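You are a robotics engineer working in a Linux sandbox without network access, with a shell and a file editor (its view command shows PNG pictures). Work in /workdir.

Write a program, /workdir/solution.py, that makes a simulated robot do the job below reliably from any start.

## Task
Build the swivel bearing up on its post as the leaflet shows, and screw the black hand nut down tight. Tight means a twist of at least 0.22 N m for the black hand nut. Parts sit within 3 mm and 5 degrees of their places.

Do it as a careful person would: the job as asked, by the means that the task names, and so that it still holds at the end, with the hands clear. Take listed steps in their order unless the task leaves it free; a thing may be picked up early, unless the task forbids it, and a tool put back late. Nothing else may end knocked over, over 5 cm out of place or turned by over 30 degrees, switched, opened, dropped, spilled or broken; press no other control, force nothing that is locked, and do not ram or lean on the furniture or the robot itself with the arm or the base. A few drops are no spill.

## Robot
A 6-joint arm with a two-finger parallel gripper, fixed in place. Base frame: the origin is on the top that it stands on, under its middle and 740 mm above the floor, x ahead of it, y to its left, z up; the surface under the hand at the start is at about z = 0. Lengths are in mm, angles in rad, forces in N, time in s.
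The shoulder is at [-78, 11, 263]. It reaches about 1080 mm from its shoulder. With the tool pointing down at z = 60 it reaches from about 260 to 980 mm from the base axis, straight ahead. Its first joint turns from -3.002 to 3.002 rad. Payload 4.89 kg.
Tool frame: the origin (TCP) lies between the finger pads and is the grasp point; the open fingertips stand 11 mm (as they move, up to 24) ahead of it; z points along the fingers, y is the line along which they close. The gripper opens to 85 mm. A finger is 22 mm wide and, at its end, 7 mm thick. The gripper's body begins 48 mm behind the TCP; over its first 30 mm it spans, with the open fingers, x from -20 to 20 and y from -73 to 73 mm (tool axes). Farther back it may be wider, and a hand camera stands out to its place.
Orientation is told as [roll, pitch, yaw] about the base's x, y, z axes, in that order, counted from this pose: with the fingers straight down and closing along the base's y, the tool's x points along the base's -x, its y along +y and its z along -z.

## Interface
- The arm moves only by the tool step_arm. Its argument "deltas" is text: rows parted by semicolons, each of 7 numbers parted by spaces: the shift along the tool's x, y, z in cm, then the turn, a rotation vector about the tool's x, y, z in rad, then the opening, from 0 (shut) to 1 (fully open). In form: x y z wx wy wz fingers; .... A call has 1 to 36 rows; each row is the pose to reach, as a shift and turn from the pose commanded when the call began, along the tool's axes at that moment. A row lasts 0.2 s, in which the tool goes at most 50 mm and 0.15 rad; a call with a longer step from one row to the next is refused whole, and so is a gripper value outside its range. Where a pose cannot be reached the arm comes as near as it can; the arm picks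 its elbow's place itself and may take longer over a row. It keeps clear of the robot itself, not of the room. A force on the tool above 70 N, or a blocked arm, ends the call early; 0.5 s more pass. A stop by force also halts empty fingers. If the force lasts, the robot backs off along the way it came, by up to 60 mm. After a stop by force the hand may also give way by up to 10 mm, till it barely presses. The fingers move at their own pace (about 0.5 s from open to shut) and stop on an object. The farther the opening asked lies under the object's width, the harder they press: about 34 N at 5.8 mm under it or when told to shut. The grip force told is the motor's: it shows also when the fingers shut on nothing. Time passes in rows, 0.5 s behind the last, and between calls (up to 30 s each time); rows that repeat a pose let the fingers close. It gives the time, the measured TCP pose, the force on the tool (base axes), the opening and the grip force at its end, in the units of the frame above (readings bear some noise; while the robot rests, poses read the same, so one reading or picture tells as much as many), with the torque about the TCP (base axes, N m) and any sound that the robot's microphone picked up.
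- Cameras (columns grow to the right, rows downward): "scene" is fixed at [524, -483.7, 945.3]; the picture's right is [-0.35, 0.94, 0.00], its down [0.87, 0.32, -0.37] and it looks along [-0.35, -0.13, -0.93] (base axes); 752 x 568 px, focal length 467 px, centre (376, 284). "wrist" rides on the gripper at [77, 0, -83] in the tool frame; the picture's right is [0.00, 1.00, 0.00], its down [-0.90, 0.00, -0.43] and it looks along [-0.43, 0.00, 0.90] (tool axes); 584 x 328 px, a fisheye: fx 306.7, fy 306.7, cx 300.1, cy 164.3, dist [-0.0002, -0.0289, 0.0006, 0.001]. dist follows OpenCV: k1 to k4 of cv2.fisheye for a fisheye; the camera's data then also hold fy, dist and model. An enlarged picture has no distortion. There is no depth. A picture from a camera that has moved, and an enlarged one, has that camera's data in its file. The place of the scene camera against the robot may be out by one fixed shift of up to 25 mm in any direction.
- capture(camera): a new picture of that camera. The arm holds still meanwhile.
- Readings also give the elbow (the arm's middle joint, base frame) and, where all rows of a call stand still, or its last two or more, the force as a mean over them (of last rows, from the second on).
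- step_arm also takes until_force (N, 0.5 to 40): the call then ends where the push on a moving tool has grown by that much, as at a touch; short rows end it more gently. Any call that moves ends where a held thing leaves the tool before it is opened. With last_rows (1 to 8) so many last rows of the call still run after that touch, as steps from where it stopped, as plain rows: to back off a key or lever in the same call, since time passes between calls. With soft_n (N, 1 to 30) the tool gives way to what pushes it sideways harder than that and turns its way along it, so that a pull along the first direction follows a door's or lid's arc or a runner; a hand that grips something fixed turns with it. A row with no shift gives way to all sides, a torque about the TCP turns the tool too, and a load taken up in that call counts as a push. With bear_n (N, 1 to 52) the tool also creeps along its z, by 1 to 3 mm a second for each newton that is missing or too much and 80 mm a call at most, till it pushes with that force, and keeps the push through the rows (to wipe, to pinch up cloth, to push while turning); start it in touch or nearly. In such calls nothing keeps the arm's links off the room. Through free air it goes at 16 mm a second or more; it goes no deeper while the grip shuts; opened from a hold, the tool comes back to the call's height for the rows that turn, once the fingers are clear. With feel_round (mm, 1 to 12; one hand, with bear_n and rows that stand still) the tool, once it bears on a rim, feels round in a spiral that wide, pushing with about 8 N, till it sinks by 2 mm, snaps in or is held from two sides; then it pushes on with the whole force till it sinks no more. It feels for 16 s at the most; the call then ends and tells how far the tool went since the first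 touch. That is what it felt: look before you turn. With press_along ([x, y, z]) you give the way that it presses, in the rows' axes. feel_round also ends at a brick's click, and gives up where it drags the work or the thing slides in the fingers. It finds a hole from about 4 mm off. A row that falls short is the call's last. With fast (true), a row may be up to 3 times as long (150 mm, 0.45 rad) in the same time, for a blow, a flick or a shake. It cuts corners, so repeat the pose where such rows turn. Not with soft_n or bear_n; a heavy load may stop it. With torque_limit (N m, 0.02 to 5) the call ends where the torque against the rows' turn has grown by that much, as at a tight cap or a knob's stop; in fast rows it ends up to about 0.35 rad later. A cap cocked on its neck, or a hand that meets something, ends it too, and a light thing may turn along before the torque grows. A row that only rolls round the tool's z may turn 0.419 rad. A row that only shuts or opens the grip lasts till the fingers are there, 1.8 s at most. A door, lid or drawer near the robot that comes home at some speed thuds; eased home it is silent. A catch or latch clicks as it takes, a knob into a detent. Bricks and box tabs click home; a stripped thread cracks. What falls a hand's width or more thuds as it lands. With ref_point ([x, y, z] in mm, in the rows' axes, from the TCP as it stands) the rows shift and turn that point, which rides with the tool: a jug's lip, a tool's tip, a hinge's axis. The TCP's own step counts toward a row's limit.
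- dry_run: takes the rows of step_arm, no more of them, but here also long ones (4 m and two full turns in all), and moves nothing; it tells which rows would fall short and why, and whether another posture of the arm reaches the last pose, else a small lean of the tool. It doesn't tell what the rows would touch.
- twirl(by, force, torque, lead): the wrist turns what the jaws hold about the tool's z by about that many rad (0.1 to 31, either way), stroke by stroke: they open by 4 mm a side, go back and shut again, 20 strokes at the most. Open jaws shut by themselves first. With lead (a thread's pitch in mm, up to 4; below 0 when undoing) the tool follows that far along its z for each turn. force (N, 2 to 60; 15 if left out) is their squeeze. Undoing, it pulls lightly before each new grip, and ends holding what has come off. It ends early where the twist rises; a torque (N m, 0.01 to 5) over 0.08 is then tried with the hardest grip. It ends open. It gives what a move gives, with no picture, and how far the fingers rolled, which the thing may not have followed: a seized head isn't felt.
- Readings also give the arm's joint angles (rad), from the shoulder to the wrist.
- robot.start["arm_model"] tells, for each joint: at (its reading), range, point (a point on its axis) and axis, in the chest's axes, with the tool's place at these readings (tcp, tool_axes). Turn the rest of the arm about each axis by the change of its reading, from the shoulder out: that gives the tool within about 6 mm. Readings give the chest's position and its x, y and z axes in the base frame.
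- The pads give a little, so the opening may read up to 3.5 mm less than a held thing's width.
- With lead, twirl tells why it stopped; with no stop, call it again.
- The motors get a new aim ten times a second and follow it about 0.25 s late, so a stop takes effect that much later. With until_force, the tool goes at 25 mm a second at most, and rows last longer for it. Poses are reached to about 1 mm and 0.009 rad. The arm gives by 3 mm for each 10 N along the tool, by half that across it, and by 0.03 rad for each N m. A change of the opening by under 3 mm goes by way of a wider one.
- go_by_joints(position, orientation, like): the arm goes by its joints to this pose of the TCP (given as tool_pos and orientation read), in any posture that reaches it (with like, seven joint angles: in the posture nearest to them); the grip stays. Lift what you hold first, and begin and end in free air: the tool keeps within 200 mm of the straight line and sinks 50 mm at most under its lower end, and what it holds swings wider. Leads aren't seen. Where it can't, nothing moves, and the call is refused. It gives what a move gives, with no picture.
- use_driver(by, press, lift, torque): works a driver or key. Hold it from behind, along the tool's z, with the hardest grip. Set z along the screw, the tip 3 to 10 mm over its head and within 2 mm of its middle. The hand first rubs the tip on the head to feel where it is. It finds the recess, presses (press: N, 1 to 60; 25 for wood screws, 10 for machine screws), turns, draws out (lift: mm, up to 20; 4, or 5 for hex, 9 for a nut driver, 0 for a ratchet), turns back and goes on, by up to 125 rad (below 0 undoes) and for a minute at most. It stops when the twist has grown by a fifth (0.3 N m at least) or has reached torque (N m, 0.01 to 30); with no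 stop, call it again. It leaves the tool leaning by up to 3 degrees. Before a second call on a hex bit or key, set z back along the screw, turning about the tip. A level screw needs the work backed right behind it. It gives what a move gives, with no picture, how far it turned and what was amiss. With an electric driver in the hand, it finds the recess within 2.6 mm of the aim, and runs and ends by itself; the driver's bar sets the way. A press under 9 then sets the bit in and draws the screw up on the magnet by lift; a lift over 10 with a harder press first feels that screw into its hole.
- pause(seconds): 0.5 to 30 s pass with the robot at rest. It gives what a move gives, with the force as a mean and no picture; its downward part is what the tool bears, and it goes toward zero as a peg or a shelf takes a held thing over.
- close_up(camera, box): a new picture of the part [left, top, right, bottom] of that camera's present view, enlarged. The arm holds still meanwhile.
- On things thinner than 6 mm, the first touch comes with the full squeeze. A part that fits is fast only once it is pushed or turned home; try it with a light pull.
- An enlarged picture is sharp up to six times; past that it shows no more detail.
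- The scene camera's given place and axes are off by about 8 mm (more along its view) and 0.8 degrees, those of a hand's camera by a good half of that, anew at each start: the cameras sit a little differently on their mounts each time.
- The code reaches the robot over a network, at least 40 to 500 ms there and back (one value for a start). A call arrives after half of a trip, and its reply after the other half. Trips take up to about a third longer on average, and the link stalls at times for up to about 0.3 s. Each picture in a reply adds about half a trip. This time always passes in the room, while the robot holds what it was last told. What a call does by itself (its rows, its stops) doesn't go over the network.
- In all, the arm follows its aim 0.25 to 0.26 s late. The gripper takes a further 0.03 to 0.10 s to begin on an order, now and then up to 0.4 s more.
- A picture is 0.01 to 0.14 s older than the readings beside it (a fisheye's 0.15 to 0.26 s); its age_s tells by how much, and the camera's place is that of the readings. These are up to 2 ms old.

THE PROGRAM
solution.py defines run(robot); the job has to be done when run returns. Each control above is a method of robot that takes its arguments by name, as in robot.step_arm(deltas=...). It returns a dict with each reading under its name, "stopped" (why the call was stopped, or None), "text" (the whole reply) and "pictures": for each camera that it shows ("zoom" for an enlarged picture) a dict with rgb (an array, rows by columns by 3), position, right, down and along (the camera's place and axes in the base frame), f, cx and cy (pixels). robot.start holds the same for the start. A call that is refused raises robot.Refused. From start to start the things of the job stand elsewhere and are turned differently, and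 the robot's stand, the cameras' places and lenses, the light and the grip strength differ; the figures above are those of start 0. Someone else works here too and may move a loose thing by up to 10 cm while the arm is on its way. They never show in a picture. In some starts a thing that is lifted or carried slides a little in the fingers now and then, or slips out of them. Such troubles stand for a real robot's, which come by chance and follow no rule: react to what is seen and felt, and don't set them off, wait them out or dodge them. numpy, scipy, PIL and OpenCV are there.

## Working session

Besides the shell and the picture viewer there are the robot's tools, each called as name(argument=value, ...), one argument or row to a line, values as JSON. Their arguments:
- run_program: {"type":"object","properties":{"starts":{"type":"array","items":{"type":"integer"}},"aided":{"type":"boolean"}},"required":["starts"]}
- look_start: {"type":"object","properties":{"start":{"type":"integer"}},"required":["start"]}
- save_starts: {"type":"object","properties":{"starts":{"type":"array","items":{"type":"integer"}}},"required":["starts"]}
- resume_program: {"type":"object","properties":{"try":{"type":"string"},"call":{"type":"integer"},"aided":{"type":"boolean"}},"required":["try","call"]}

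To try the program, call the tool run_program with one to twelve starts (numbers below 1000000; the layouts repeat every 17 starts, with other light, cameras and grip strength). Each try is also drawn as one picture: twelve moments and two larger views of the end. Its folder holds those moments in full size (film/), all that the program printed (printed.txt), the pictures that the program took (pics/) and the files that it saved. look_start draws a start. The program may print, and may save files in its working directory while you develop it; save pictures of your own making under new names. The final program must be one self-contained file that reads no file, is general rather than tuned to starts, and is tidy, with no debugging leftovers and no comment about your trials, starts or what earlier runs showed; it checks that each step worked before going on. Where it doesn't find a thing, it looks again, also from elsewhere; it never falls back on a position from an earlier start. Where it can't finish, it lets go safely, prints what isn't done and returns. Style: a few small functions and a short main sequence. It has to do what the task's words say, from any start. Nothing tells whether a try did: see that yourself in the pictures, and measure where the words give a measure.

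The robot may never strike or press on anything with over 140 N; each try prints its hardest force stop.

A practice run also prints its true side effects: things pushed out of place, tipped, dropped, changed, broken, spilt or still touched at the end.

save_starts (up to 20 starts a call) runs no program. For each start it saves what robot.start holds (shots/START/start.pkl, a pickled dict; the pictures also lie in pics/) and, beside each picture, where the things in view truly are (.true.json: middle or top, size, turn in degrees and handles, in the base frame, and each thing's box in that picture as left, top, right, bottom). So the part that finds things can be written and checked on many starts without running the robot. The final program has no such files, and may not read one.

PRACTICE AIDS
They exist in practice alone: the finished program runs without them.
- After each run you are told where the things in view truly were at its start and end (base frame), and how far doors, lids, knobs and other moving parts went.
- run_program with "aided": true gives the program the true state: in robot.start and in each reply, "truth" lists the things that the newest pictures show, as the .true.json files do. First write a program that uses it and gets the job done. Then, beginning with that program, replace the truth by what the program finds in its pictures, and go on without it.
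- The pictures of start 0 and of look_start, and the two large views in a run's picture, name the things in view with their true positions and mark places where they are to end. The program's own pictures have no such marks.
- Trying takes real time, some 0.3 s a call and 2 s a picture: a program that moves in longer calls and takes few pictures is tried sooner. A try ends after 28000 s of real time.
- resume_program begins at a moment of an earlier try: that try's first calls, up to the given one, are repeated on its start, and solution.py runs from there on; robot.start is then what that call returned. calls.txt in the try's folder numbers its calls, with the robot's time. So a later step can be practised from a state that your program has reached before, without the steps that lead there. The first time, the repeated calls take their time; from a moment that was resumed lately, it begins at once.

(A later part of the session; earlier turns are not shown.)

```bash
cd /workdir; ls; ls dev runs; cat dev/base0.py
```

```text
dev
pics
runs
shots
solution.py
start0
dev:
base0.py
d3.pkl
meas.py
meas2.py
mont.py
rect.py
util.py

runs:
002_start0
004_start0
005_start0
006_start0
007_start0
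007_start17
008_start0
009_start0
010_start3
011_start3
import numpy as np, cv2, pickle, time
from scipy.spatial.transform import Rotation as Rot
Z = np.array([0., 0., 1.])
DOWN = np.diag([-1., 1., -1.])
BASE = np.array([60., 0., 263.])
def unit(v): return np.asarray(v, float) / np.linalg.norm(v)
def turn(v): return Rot.from_rotvec(v).as_matrix()
def rpy(o): return Rot.from_euler('xyz', o).as_matrix() @ DOWN
def forward(q):
    d, a = np.array([np.cos(q[0]), np.sin(q[0]), 0]), np.array([-np.sin(q[0]), np.cos(q[0]), 0])
    elbow = BASE + 7 * a + 425 * (np.sin(q[1]) * d + np.cos(q[1]) * Z)
    w1 = elbow + 392 * (np.sin(q[1] + q[2]) * d + np.cos(q[1] + q[2]) * Z)
    phi = q[1] + q[2] - q[3]
    u = np.cos(phi) * d - np.sin(phi) * Z
    w3 = w1 + 127 * a + 100 * u
    z = np.cross(u, a) * -np.sin(q[4]) + a * np.cos(q[4])
    x = -u * np.cos(q[5]) - np.cross(z, u) * np.sin(q[5])
    return w3 + 242 * z, np.column_stack([x, np.cross(z, x), z])
def inverse(p, R):
    z = R[:, 2]
    w3 = p - 242 * z - BASE
    r = np.hypot(w3[0], w3[1])
    if r < 140: return None
    q0 = np.arctan2(w3[1], w3[0]) - np.arcsin(134 / r)
    d, a = np.array([np.cos(q0), np.sin(q0), 0]), np.array([-np.sin(q0), np.cos(q0), 0])
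    phi = np.arctan2(-z @ d, -z[2])
    u = np.cos(phi) * d - np.sin(phi) * Z
    w1 = w3 - 100 * u
    c = ((w1 @ d) ** 2 + w1[2] ** 2 - 425 ** 2 - 392 ** 2) / (2 * 425 * 392)
    if abs(c) > 1: return None
    q2 = np.arccos(c)
    q1 = np.arctan2(w1 @ d, w1[2]) - np.arctan2(392 * np.sin(q2), 425 + 392 * c)
    q5 = np.arctan2(-R[:, 0] @ np.cross(z, u), -R[:, 0] @ u)
    return np.array([q0, q1, q2, q1 + q2 - phi, np.arccos(z @ a), q5])
def frame(yaw, pitch=0.):
    return turn(Z * yaw) @ DOWN @ turn([0, pitch, 0])
class Arm:
    def __init__(s, robot):
        s.robot = robot; s.grip = 1.; s.note(robot.start); s.p, s.R = s.mp, s.mR
    def note(s, r):
        s.r = r
        s.mp = np.array(r['tool_pos']); s.mR = rpy(r['orientation']); s.q = np.delete(np.array(r['joint angles']), 2)
        return r
    def rows(s, poses, grip=None):
        g = s.grip if grip is None else grip
        return ';'.join(' '.join('%.5f' % v for v in [*(s.R.T @ (p - s.p) / 10), *Rot.from_matrix(s.R.T @ R).as_rotvec(), g]) for p, R in poses)
    def run(s, poses, grip=None, **kw):
        if grip is not None: s.grip = grip
        for i in range(0, len(poses), 36):
            r = s.note(s.robot.step_arm(deltas=s.rows(poses[i:i + 36]), **kw))
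            s.p, s.R = s.mp, s.mR
            if r['stopped']:
                print('STOP', r['stopped']); break
        return r
    def sync(s):
        s.note(s.robot.pause(seconds=1)); s.p, s.R = s.mp, s.mR
    def settle(s, p, R, n=4, tol=.25):
        for k in range(n):
            s.line(p, R, hold=2)
            e = np.linalg.norm(s.mp - p); print('   settle', (s.mp - p).round(2), Rot.from_matrix(s.mR @ R.T).as_rotvec().round(4))
            if e < tol: break
    def fingers(s, w, hold=3):
        return s.line(s.p, hold=hold, grip=w / 85)
    def err(s): return (s.mp - s.p).round(2), Rot.from_matrix(s.mR @ s.R.T).as_rotvec().round(4)
    def line(s, p, R=None, step=40, hold=0, **kw):
        R = s.R if R is None else R
        w = Rot.from_matrix(R @ s.R.T).as_rotvec()
        n = int(max(np.linalg.norm(p - s.p) / step, np.linalg.norm(w) / .13)) + 1
        return s.run([(s.p + (p - s.p) * min(k / n, 1), turn(w * min(k / n, 1)) @ s.R) for k in range(1, n + 1 + hold)], **kw)
    def swing(s, p, R, **kw):
        return s.joints(inverse(p, R), **kw)
    def joints(s, q, **kw):
        q = np.array(q); q0 = inverse(s.p, s.R)
        for n in range(1, 200):
            P = [forward(q0 + (q - q0) * k / n) for k in range(n + 1)]
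            if all(np.linalg.norm(a[0] - b[0]) < 44 and Rot.from_matrix(a[1].T @ b[1]).magnitude() < .135 for a, b in zip(P, P[1:])): break
        return s.run(P[1:], **kw)
CAM_P = np.array([77.5, 0, -82.5]); CAM_ALONG = np.array([-.43, 0, .90])
def pixel(pic, X):
    M = np.array([pic['right'], pic['down'], pic['along']])
    c = (np.atleast_2d(X) - pic['position']) @ M.T
    if pic.get('model') == 'fisheye':
        r = np.hypot(c[:, 0], c[:, 1]) + 1e-9; t = np.arctan2(r, c[:, 2]); k = pic['dist']
        td = t * (1 + k[0] * t**2 + k[1] * t**4 + k[2] * t**6 + k[3] * t**8)
        return c[:, :2] * (td / r)[:, None] * pic['f'] + [pic['cx'], pic['cy']]
    return c[:, :2] / c[:, 2:] * pic['f'] + [pic['cx'], pic['cy']]
def brief(r):
    return ' '.join(f"{k}={v}" for k, v in r.items() if k not in ['text', 'truth', 'pictures', 'joint angles', 'elbow', 'chest position', 'chest axes'] and not k.startswith('joints allow'))
def hop(a, q):
    p, R = forward(np.array(q))
    o = Rot.from_matrix(R @ DOWN).as_euler('xyz')
    return a.note(a.robot.go_by_joints(position=list(p), orientation=list(o), like=list(np.insert(q, 2, 0))))
def zoom(a, X, radius):
    pic = dict(a.robot.start['pictures']['wrist'])
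    R0 = rpy(a.robot.start['orientation']); M = a.R @ R0.T
    pic['position'] = a.p + M @ (pic['position'] - a.robot.start['tool_pos'])
    for k in ['right', 'down', 'along']: pic[k] = M @ pic[k]
    u, v = pixel(pic, X)[0]; h = max(radius * 307 / np.linalg.norm(X - pic['position']), 49)
    r = a.robot.close_up(camera='wrist', box=[int(max(u - h, 0)), int(max(v - h, 0)), int(min(u + h, 584)), int(min(v + h, 328))])
    return r['pictures']['zoom']
def view(X, yaw, pitch, dist):
    R = frame(yaw, pitch)
    return X - R @ (CAM_P + dist * unit(CAM_ALONG)), R
def jpath(q0, q, mm=44, rad=.135):
    q0 = np.array(q0); q = np.array(q)
    for n in range(1, 200):
        P = [forward(q0 + (q - q0) * k / n) for k in range(n + 1)]
        if all(np.linalg.norm(a[0] - b[0]) < mm and Rot.from_matrix(a[1].T @ b[1]).magnitude() < rad for a, b in zip(P, P[1:])): return P[1:]
def dry(a, P):
    try: return a.robot.dry_run(deltas=a.rows(P))['text']
    except a.robot.Refused as e: return 'REFUSED %s' % e
```

```bash
cd /workdir; cat dev/meas.py; echo ------; cat dev/meas2.py; echo -----; cat dev/util.py dev/mont.py
```

```text
from base0 import *
from util import *
from mont import mont
import sys
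np.set_printoptions(precision=2, suppress=True, linewidth=150)
def cross(a,b): return np.cross(a,b)
class Shape:
    def __init__(s, profile, lobes=0, lines=()):
        s.profile = np.array(profile, float); s.lobes = lobes; s.lines = lines; s.build()
    def build(s):
        s.solid = np.zeros((1600, 500), np.uint8)
        cv2.fillPoly(s.solid, [np.round((s.profile + [0, 40]) * 8).astype(np.int32)], 1)
        s.solid = cv2.erode(s.solid, np.ones((3, 3)))
    def wave(s, r, t):
        return np.where(r > 15, s.lobes * np.cos(8 * t), 0)
    def edges(s, eye, gap=1.5):
        P, T, I = [], [], []
        for i, (r, z) in enumerate(s.profile):
            if r == 0: continue
            t = np.linspace(0, 2 * np.pi, int(2 * np.pi * r / gap), endpoint=False)
            f = lambda t: np.stack([(r + s.wave(r, t)) * np.cos(t), (r + s.wave(r, t)) * np.sin(t), z + 0 * t], 1)
            P.append(f(t)); T.append(f(t + 1e-3) - f(t)); I += [i] * len(t)
            r2, z2 = s.profile[(i + 1) % len(s.profile)]; rho = np.hypot(*eye[:2])
            if abs(r2 - r) < .3 and z2 - z > 2 and rho > r + 1 and not s.lobes:
                for t in np.arctan2(eye[1], eye[0]) + np.array([-1, 1]) * np.arccos(r / rho):
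                    h = np.arange(z + gap / 2, z2, gap)
                    P.append(np.stack([r * np.cos(t) + 0 * h, r * np.sin(t) + 0 * h, h], 1)); T.append(np.tile(Z, (len(h), 1))); I += [i] * len(h)
        for a, b in s.lines:
            n = int(np.linalg.norm(np.subtract(b, a)) / gap); P.append(np.linspace(a, b, n)); T.append(np.tile(np.subtract(b, a), (n, 1))); I += [-1] * n
        P, T, I = np.vstack(P), np.vstack(T), np.array(I)
        ray = eye - P; ray /= np.linalg.norm(ray, axis=1)[:, None]
        Q = P[:, None] + ray[:, None] * np.r_[.5, 1, 1.6, 2.4, 3.4, np.arange(5, 60, 2.5), np.arange(60,140,6)][:, None]
        r = np.hypot(Q[..., 0], Q[..., 1]); r = r - s.wave(r, np.arctan2(Q[..., 1], Q[..., 0]))
        hid = s.solid[np.clip(((Q[..., 2] + 40) * 8 + .5).astype(int), 0, 1599), np.clip((r * 8 + .5).astype(int), 0, 499)].any(1)
        m = np.cross(ray, T); m /= np.linalg.norm(m, axis=1)[:, None]
        return P[~hid], m[~hid], I[~hid]
def ring(ri, ro, h, c): return [(ri + c, 0), (ro - c, 0), (ro, c), (ro, h - c), (ro - c, h), (ri + c, h), (ri, h - c), (ri, c)]
def rect(a, b, z): C = [(a, b, z), (-a, b, z), (-a, -b, z), (a, -b, z)]; return [(C[i], C[i - 1]) for i in range(4)]
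S = dict(race=Shape(ring(10.6, 25, 8, .7)), cage=Shape([(10.6, 1), (24, 1), (24, 8), (10.6, 8)]), washer=Shape(ring(6.5, 19, 3, .4)),
  white=Shape([(10.6, 0), (21, 0), (21, 3), (13.5, 3), (13.5, 20), (10.6, 20)]), blue=Shape([(10.6, 0), (13.5, 0), (13.5, 16), (21, 16), (21, 24), (10.6, 24)]),
  hub=Shape([(14, 0), (21, 0), (21,1),(22, 1), (22, 6), (21, 6), (21, 50), (22, 50), (22, 55), (21,55),(21, 56), (14, 56)]),
  nut=Shape([(6, 0), (18.8, 0), (18.8, 16), (7.8, 16), (6, 16)], lobes=1.2),
  post=Shape([(0, 12), (40, 12), (40, 18), (27.5, 20), (26, 32), (10, 32), (10, 120), (8.5,122), (6, 122), (6, 135), (5, 136), (0, 136)], lines=rect(65, 55, 12)))
TOPS = dict(race=(0,8),cage=(),washer=(0,3),white=(0,20),blue=(0,24),hub=(0,56),nut=(0,),post=(136,30))
def fix(pic, d):
    M = np.array([pic['right'], pic['down'], pic['along']]); M2 = (M.T @ turn(d[3:])).T
    return dict(pic, position=pic['position'] + M.T @ d[:3], right=M2[0], down=M2[1], along=M2[2])
def match(pic, shape, c, R, reach):
    if 'img' not in pic: raise
    P, m, I = shape.edges(R.T @ (pic['position'] - c)); X = P @ R.T + c; m = m @ R.T
    step = np.linalg.norm(c - pic['position']) / pic['f'] * .7; n = int(reach / step) + 2; s = np.arange(-n, n + 1) * step
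    uv = pixel(pic, (X[:, None] + m[:, None] * s[:, None]).reshape(-1, 3)).reshape(len(X), -1, 2).astype('f4') - .5
    v = cv2.remap(pic['img'], uv[..., 0], uv[..., 1], cv2.INTER_LINEAR, borderMode=cv2.BORDER_REPLICATE)
    g = np.linalg.norm(v[:, 2:] - v[:, :-2], axis=2); mid = g[:, 1:-1]; s = s[2:-2]
    peak = (mid >= g[:, 2:]) & (mid > g[:, :-2]) & (mid > 2.5)
    k = (peak * np.sqrt(mid) * np.exp(-(s / reach) ** 2 * 1.5)).argmax(1); j = np.arange(len(X))
    a, b, d = g[j, k], g[j, k + 1], g[j, k + 2]
    off = s[k] + step * .5 * (a - d) / np.minimum(a - 2 * b + d, -1e-6)
    w = peak[j, k] * np.minimum(b / 10, 1) / (1 + (off / (reach * .4)) ** 2)
    return X, m, I, np.where(w > 0, off, 0), w
def prep(f):
    p = load(f); p['img'] = cv2.GaussianBlur((255 * (p['rgb'] / 255.) ** .7).astype('f4'), (0, 0), 1.); return p
def draw(pic, shape, c, R):
    im = (255 * (pic['rgb'][:, :, ::-1] / 255.) ** .7).astype('u1'); im = cv2.resize(im, None, fx=2, fy=2, interpolation=2)
    P, m, I = shape.edges(R.T @ (pic['position'] - c)); uv = pixel(pic, P @ R.T + c) * 2
    for u, v in uv: cv2.circle(im, (int(u), int(v)), 2, (0, 0, 255), -1)
    lo = np.maximum(uv.min(0) - 20, 0).astype(int); n = int((uv.max(0) - lo).max() + 20)
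    return im[lo[1]:lo[1] + n, lo[0]:lo[0] + n]
def solve(obs, d, reaches, free=(), cal=True):
    names = list(free); offs = {}; n = 6 + 6 * len(obs)
    for k in names: offs[k] = n; n += 2 * len(S[k].profile)
    for reach in reaches:
        H = np.zeros((n, n)); g = np.zeros(n)
        for i, o in enumerate(obs):
            for pic in o['pics']:
                pic = fix(pic, d); M = np.array([pic['right'], pic['down'], pic['along']])
                X, m, I, off, w = match(pic, S[o['kind']], o['c'], o['R'], reach)
                J = np.zeros((len(X), n)); J[:, 6 + 6 * i:12 + 6 * i] = np.hstack([m, np.cross(X - o['c'], m)])
                if cal: J[:, :6] = -np.hstack([m @ M.T, np.cross(X - pic['position'], m) @ M.T])
                if o['kind'] in offs:
                    ax = o['R'][:, 2]; rad = X - o['c']; rad -= np.outer(rad @ ax, ax); rad /= np.linalg.norm(rad, axis=1)[:, None]; ok = np.where(I >= 0)[0]
                    J[ok, offs[o['kind']] + 2 * I[ok]] = (m * rad).sum(1)[ok]; J[ok, offs[o['kind']] + 2 * I[ok] + 1] = (m @ ax)[ok]
                H += J.T @ (J * w[:, None]); g += J.T @ (w * off)
            sl = slice(6 + 6 * i, 9 + 6 * i); k = np.array([2, 2, 2000 if o['flat'] else 1]); H[sl, sl] += np.diag(k); g[sl] += k * (o['c0'] - o['c'])
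            sl = slice(9 + 6 * i, 12 + 6 * i); k = np.array([1e7, 1e7, 100]) if o['flat'] else np.full(3, 100); H[sl, sl] += np.diag(k)
        for k in names:
            for i, (r, z) in enumerate(S[k].profile):
                if abs(z - round(z)) < 1e-3 and round(z) in TOPS[k]: H[offs[k] + 2 * i + 1, offs[k] + 2 * i + 1] += 1e8
        H += np.diag(np.r_[[.1] * 3, [1e4] * 3, np.full(n - 6, 1.)]); x = np.linalg.solve(H, g)
        d = d + x[:6]
        for i, o in enumerate(obs): o['c'] = o['c'] + x[6 + 6 * i:9 + 6 * i]; o['R'] = turn(x[9 + 6 * i:12 + 6 * i]) @ o['R']
        for k in names: S[k].profile += x[offs[k]:offs[k] + 2 * len(S[k].profile)].reshape(-1, 2); S[k].build()
    return d
if __name__ == '__main__':
    D = '../runs/009_start0/pics/%03d_zoom.png'
    def O(kind, c, ids, R=np.eye(3), flat=True): return dict(kind=kind, c=np.array(c, float), c0=np.array(c, float), R=R, flat=flat, pics=[prep(D % i) for i in ids])
    obs = [O('post', [149, -516, 11], [73, 78], turn(Z * 2.356)), O('cage', [285, -576, 11], [33, 38]), O('race', [95, -598, 11], [53, 58]), O('washer', [244, -732, 20], [92, 97]),
           O('white', [-136, -436, 11], [83, 87]), O('blue', [-70, -480, 11], [23, 27]), O('nut', [35, -562, 11], [13, 18], turn(Z * 2.06)),
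           O('race', [388, -609, 7], [63, 68], turn(np.array([-.707, .707, 0]) * .3), False), O('hub', [206, -837, 22], [43, 48], turn(np.array([.707, -.707, 0]) * 1.571), False)]
    d = np.array([0, 0, 0, 0, 0, 0.])
    d = solve(obs[:7], d, [7, 7, 6, 5, 4, 3, 3, 2, 2, 1.5, 1.5, 1, 1]); print(d[:3], d[3:] * 57.3)
    solve(obs[7:], d, [5, 4, 3, 3, 2, 2, 1.5, 1.5, 1, 1], cal=False)
    d = solve(obs, d, [2, 1.5, 1.5, 1, 1, 1], free=['post', 'white', 'blue','cage']); print(d[:3], d[3:] * 57.3)
    d = solve(obs, d, [.6,.6,.5,.5,.4,.4], free=list(S)); print(d[:3], d[3:] * 57.3)
    for o in obs: print(o['kind'], o['c'], o['R'][:, 2])
    for k in S: print(k, S[k].profile.round(1).tolist())
    ims = [draw(fix(p, d), S[o['kind']], o['c'], o['R']) for o in obs for p in o['pics']]
    mont(ims[:2], '../pics/a.png', 2, 800); mont(ims[2:5]+ims[6:14]+ims[15:17], '../pics/b.png', 4, 420)
------
from meas import *
log = pickle.load(open('../runs/010_start3/log.pkl', 'rb'))
def shift_search(pic, shape, c, Rs, radius, res=.7, size=35):
    eye = pic['position']; w = unit(c - eye); u = unit(np.cross(pic['down'], w)); v = np.cross(w, u); dist = np.linalg.norm(c - eye)
    h = int(size / res); n = h + int(radius / res); g = np.arange(-n, n + 1) * res
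    uv = pixel(pic, (c + g[None, :, None] * u + g[:, None, None] * v).reshape(-1, 3)).reshape(len(g), len(g), 2).astype('f4') - .5
    im = cv2.remap(cv2.GaussianBlur(pic['img'], (0, 0), max(.3, .4 * res * pic['f'] / dist)), uv[..., 0], uv[..., 1], 1, borderMode=cv2.BORDER_REPLICATE)
    gx, gy = cv2.Sobel(im, -1, 1, 0) / 8, cv2.Sobel(im, -1, 0, 1) / 8
    F = np.dstack([(gx * gx - gy * gy).sum(2), 2 * (gx * gy).sum(2)]); F /= np.linalg.norm(F, axis=2, keepdims=True) + 100
    best = []
    for R in Rs:
        P, m, I = shape.edges(R.T @ (eye - c)); X = P @ R.T + c - eye; m = m @ R.T; X = X * dist / (X @ w)[:, None]
        a = 2 * np.arctan2(m @ v, m @ u); T = np.zeros((2 * h + 1, 2 * h + 1, 2), 'f4')
        i, j = np.clip(np.round(X @ v / res).astype(int) + h, 0, 2 * h), np.clip(np.round(X @ u / res).astype(int) + h, 0, 2 * h)
        T[i, j] = np.stack([np.cos(a), np.sin(a)], 1)
        sc = cv2.matchTemplate(F, T, cv2.TM_CCORR) / len(P); i, j = np.unravel_index(sc.argmax(), sc.shape)
        best.append((sc.max(), c + (j - n + h) * res * u + (i - n + h) * res * v, R))
    return max(best, key=lambda b: b[0])
S['post'] = Shape([(0, 14), (40, 14), (40, 17.5), (28, 21), (26, 30), (10, 30), (10, 119.5), (8,122), (6, 122), (6, 134.5), (4.9, 136), (0, 136)], lines=[])
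S['race'] = Shape([(10.4,.8),(25,.8),(25,7.2),(24.2,8),(11.2,8),(10.4,7.2)])
S['cage'] = Shape([(10.4,1.5),(24,1.5),(24,7.5),(23.4,8),(11,8),(10.4,7.5)])
S['white'] = Shape([(10.4, .5), (21, .5), (21, 2.5), (20.5,3),(14, 3.5), (14, 19.2), (13.2,20),(11.2,20),(10.4, 19.2)]); S['blue'] = Shape([(10.4, .8), (14, .8), (14, 16), (21, 16.8), (21, 23.2),(20.2,24),(11.2,24), (10.4, 23.2)])
S['hub'] = Shape([(14.3, 1), (22.3, .8), (22.3, 5.8), (21, 6.3), (21, 49.7), (22.3, 50.2), (22.3, 55.2), (20,56),(15.5, 56), (14.3, 55)])
S['nut'] = Shape([(6.2,0),(19,0),(19,15.8),(8.1,16.2),(6.2,15.8)],lobes=1.2)
KIND = {'steel bearing race': ('race', 4), 'brass ball cage': ('cage', 4.5), 'white lower bush': ('white', 10), 'brown swivel hub': ('hub', 28), 'blue upper bush': ('blue', 12), 'wide top washer': ('washer', 1.5), 'black hand nut': ('nut', 8), 'swivel post': ('post', 68)}
obs = {}
for name, c, pic, mp, mR in log[:-5]:
    pic['img'] = cv2.GaussianBlur((255 * (pic['rgb'] / 255.) ** .7).astype('f4'), (0, 0), 1.)
    kind, h = KIND[name]; c0 = c - [0, 0, h]; c0[2] = 0 if c0[2] < 5 else 11
    o = obs.setdefault(tuple(c), dict(kind=kind, c=c0.copy(), c0=c0, R=turn(Z * np.radians(-125)) if kind == 'nut' else np.eye(3), flat=True, pics=[])); o['pics'].append(pic)
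obs = list(obs.values())
A, b = [], []
for o in obs:
    for pic in o['pics']:
        sc, c, R = shift_search(pic, S[o['kind']], o['c'], [turn(Z * t) @ o['R'] for t in (np.arange(0, .78, .1) if o['kind'] == 'nut' else [0])], 14, size=130 if o['kind'] == 'post' else 60)
        M = np.array([pic['right'], pic['down'], pic['along']])
        if o['kind'] == 'nut': o['R'] = R
        for m in M[:2]:
            if sc > .2: A.append(-np.r_[M @ m, M @ np.cross(c - pic['position'], m)]); b.append(m @ (c - o['c']))
A = np.array(A); d = np.linalg.solve(A.T @ A + np.diag([.02] * 3 + [1e4] * 3), A.T @ b); print(d[:3], d[3:] * 57.3, np.std(A @ d - b))
d = solve(obs, d, [2, 2, 1.5, 1.5, 1, 1, 1]); print(d[:3], d[3:] * 57.3)
d = solve(obs, d, [1.5, 1.5, 1, 1, .7, .7], free=['post']); print(d[:3], d[3:] * 57.3)
d = solve(obs, d, [.7, .6, .5, .5, .4, .4], free=[k for k in S if k != 'washer']); print(d[:3], d[3:] * 57.3)
for o in obs: print(o['kind'], o['c'], o['R'][:, 2], np.degrees(np.arctan2(o['R'][1,0],o['R'][0,0])))
for k in S: print(k, S[k].profile.round(1).tolist())
ims = {k: [draw(fix(p, d), S[o['kind']], o['c'], o['R']) for o in obs if o['kind'] == k for p in o['pics']] for k in S}
mont([ims['post'][i] for i in (0, 1, 7, 8)], '../pics/a.png', 2, 700); mont(sum([ims[k][:2] for k in ['race', 'cage', 'white', 'blue', 'hub', 'nut']], []), '../pics/b.png', 4, 400)
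for o in obs:
    for p in o['pics']:
        o1 = dict(o, pics=[p], c0=o['c'], flat=False); solve([o1], d, [.7,.5,.4,.4], cal=False); M = np.array([p['right'], p['down'], p['along']])
        print(o['kind'], M @ (o1['c'] - o['c']), np.degrees(o1['R'][:2, 2]))
pickle.dump(d, open('d3.pkl', 'wb'))
-----
import json, glob, cv2, numpy as np
def load(f):
    d = json.load(open(f.replace('.png', '.json'))); d = {k: np.array(v) if isinstance(v, list) else v for k, v in d.items()}
    d['rgb'] = cv2.imread(f)[:, :, ::-1].copy(); return d
import cv2, numpy as np, sys, glob
def mont(files, out, cols=3, size=500, gamma=1):
    ims=[]
    for f in files:
        im=cv2.imread(f) if isinstance(f,str) else f; k=size/max(im.shape[:2]); im=cv2.resize(im,None,fx=k,fy=k,interpolation=cv2.INTER_AREA if k<1 else cv2.INTER_CUBIC)
        if gamma!=1: im=(255*(im/255.)**gamma).astype('u1')
        if isinstance(f,str): cv2.putText(im,f.split('/')[-1][:3],(4,16),0,.5,(0,0,255),1)
        ims.append(im)
    h=max(i.shape[0] for i in ims)
    ims=[np.pad(i,((0,h-i.shape[0]),(0,size-i.shape[1]),(0,0))) for i in ims]
    while len(ims)%cols: ims.append(np.zeros_like(ims[0]))
    cv2.imwrite(out,np.vstack([np.hstack(ims[i:i+cols]) for i in range(0,len(ims),cols)]))
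if __name__=='__main__':
    mont(sys.argv[4:],sys.argv[1],int(sys.argv[2]),int(sys.argv[3]))
```

```bash
cd /workdir; diff dev/base0.py solution.py; ls runs/011_start3 runs/011_start3/pics; cat shots/3/pics/*scene*.true.json | head -c 3000
```

```text
111a112,147
> np.set_printoptions(precision=4, suppress=True)
> def tip(w): return 11 + .92 * (np.sqrt(57.15 ** 2 - (w / 2 - 4.6) ** 2) - 42.8)
> def run(robot):
>     a = Arm(robot)
>     R = frame(-1.57)
>     a.swing(np.array([450., 0, 200]), R)
>     for w in [85, 60, 50, 40, 28, 0]:
>         a.line(np.array([450., 0, 32]), R); a.fingers(w)
>         r = a.line(np.array([450., 0, 5]), R, step=1, until_force=3); print(w, tip(w), brief(r))
>     a.line(np.array([450., 0, 200]), R)
>     post = np.array([470.4, -210.5, 0])
>     for name, xy, ztip, w, foot, seat in [('race', [580.6, -146.5], 12, 50, 11, 41), ('cage', [278.8, -219.4], 12, 48, 11, 49), ('race', [583.4, 45.8], 1, 50, 0, 58),
>                     ('white', [186.6, -334.6], 16, 28, 11, 66), ('hub', [628.3, -265], 45, 44, 11, 69), ('blue', [341.8, -104.5], 17, 42, 0, 109), ('washer', [690.4, -295.5], 17, 38, 20, 133), ('nut', [444.7, -364.5], 15, 39, 11, 136)]:
>         print('=====', name)
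>         R = frame(-1.57); z = ztip + tip(w)
>         if name == 'cage': R = frame(-1.57, .0); R = frame(3.0 - 2 * np.pi + 1)
>         if name == 'nut': R = frame(-1.57)
>         a.swing(np.array([*xy, 220.]), R, grip=(w + 14) / 85); a.settle(np.array([*xy, z + 30]), R)
>         r = a.line(np.array([*xy, z]), R, step=4, until_force=5, hold=1); print(brief(r))
>         print(brief(a.fingers(0)))
>         print(brief(a.line(np.array([*xy, 220.]), R)))
>         R = frame(-1.57); off = z - foot
>         a.swing(post + [0, 0, 220], R); a.settle(post + [0, 0, 151 + off], R)
>         zoom(a, a.p + a.R[:, 2] * 20, 45)
>         end = max(seat + off - 2, 147 - 44)
>         r = a.line(post + [0, 0, end], R, step=4, until_force=8, hold=1); print('down', end, brief(r))
>         if name == 'nut': break
>         print(brief(a.fingers(w + 12)))
>         r = a.line(post + [0, 0, 220], R); r = robot.capture(camera='scene')
>         print([(t['name'], t['centre'], t['tilt']) for t in r['truth'] if abs(t['centre'][0] - 470) < 20])
>     for k in range(4):
>         r = a.note(robot.twirl(by=20, torque=.3, lead=1.75)); print(brief(r))
>         r2 = robot.capture(camera='scene'); print([(t['name'], t['centre'], t['yaw']) for t in r2['truth'] if 'nut' in t['name']])
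>         if r['stopped']: break
>     a.p, a.R = a.mp, a.mR
>     a.line(a.p + [0, 0, 80], grip=.7)
runs/011_start3:
calls.txt
film
film.png
pics
printed.txt
solution.py

runs/011_start3/pics:
000_scene.json
000_scene.png
000_wrist.json
000_wrist.png
044_zoom.json
044_zoom.png
049_scene.json
049_scene.png
066_zoom.json
066_zoom.png
071_scene.json
071_scene.png
088_zoom.json
088_zoom.png
093_scene.json
093_scene.png
109_zoom.json
109_zoom.png
114_scene.json
114_scene.png
130_zoom.json
130_zoom.png
134_scene.json
134_scene.png
149_zoom.json
149_zoom.png
154_scene.json
154_scene.png
169_zoom.json
169_zoom.png
174_scene.json
174_scene.png
189_zoom.json
189_zoom.png
193_scene.json
193_scene.png
196_scene.json
196_scene.png
199_scene.json
199_scene.png
{"time_s": 0.0, "things": [{"name": "steel bearing race", "centre": [580.0, -146.0, 15.0], "size": [50.0, 50.0, 8.0], "yaw": -9.0, "tilt": 0, "foot_top_z": [11.0, 19.0], "box": [328, 322, 358, 349]}, {"name": "brass ball cage", "centre": [278.0, -219.0, 16.0], "size": [48.0, 48.0, 9.0], "yaw": -78.0, "tilt": 0, "foot_top_z": [11.0, 20.0], "box": [447, 219, 473, 241]}, {"name": "steel bearing race", "centre": [583.0, 46.0, 4.0], "size": [50.0, 50.0, 8.0], "yaw": -24.0, "tilt": 0, "foot_top_z": [0.0, 8.0], "box": [390, 412, 422, 443]}, {"name": "white lower bush", "centre": [186.0, -334.0, 21.0], "size": [42.0, 42.0, 20.0], "yaw": 46.0, "tilt": 0, "foot_top_z": [11.0, 31.0], "box": [452, 160, 473, 180]}, {"name": "brown swivel hub", "centre": [628.0, -265.0, 39.0], "size": [44.0, 44.0, 56.0], "yaw": 140.0, "tilt": 0, "foot_top_z": [11.0, 67.0], "box": [267, 272, 297, 312]}, {"name": "blue upper bush", "centre": [341.0, -104.0, 12.0], "size": [42.0, 42.0, 24.0], "yaw": -45.0, "tilt": 0, "foot_top_z": [0.0, 24.0], "box": [459, 276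, 483, 299]}, {"name": "wide top washer", "centre": [690.0, -295.0, 22.0], "size": [38.0, 38.0, 3.0], "yaw": 0.0, "tilt": 0, "foot_top_z": [20.0, 23.0], "box": [232, 293, 254, 312]}, {"name": "black hand nut", "centre": [444.0, -364.0, 19.0], "size": [40.0, 40.0, 16.0], "yaw": -125.0, "tilt": 0, "foot_top_z": [11.0, 27.0], "box": [331, 205, 354, 228]}, {"name": "swivel leaflet", "centre": [434.0, -514.0, 133.0], "size": [420.0, 193.0, 265.0], "yaw": -179.0, "tilt": 0, "foot_top_z": [0.0, 265.0], "box": [170, 5, 421, 251]}, {"name": "swivel job board", "centre": [470.0, -245.0, 13.0], "size": [600.0, 250.0, 25.0], "yaw": -180.0, "tilt": 0, "foot_top_z": [0.0, 25.0], "box": [184, 159, 539, 407]}, {"name": "swivel post", "centre": [470.0, -210.0, 79.0], "size": [130.0, 110.0, 136.0], "yaw": -180.0, "tilt": 0, "foot_top_z": [11.0, 147.0], "box": [329, 232, 424, 320]}]}
```

```bash
cd /workdir/dev; python mont.py ../pics/a.png 4 450 ../runs/011_start3/pics/*_zoom.png; python mont.py ../pics/b.png 4 480 $(for i in 0 1 2 3 4 5 6 7 8 9 10 11 12 13 14 15; do ls ../shots/$i/pics/*scene.png; done); python mont.py ../pics/c.png 4 480 $(for i in 0 1 2 3 4 5 6 7 8 9 10 11 12 13 14 15 16; do ls ../shots/$i/pics/*wrist.png; done)
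```

```text
(no output)
```

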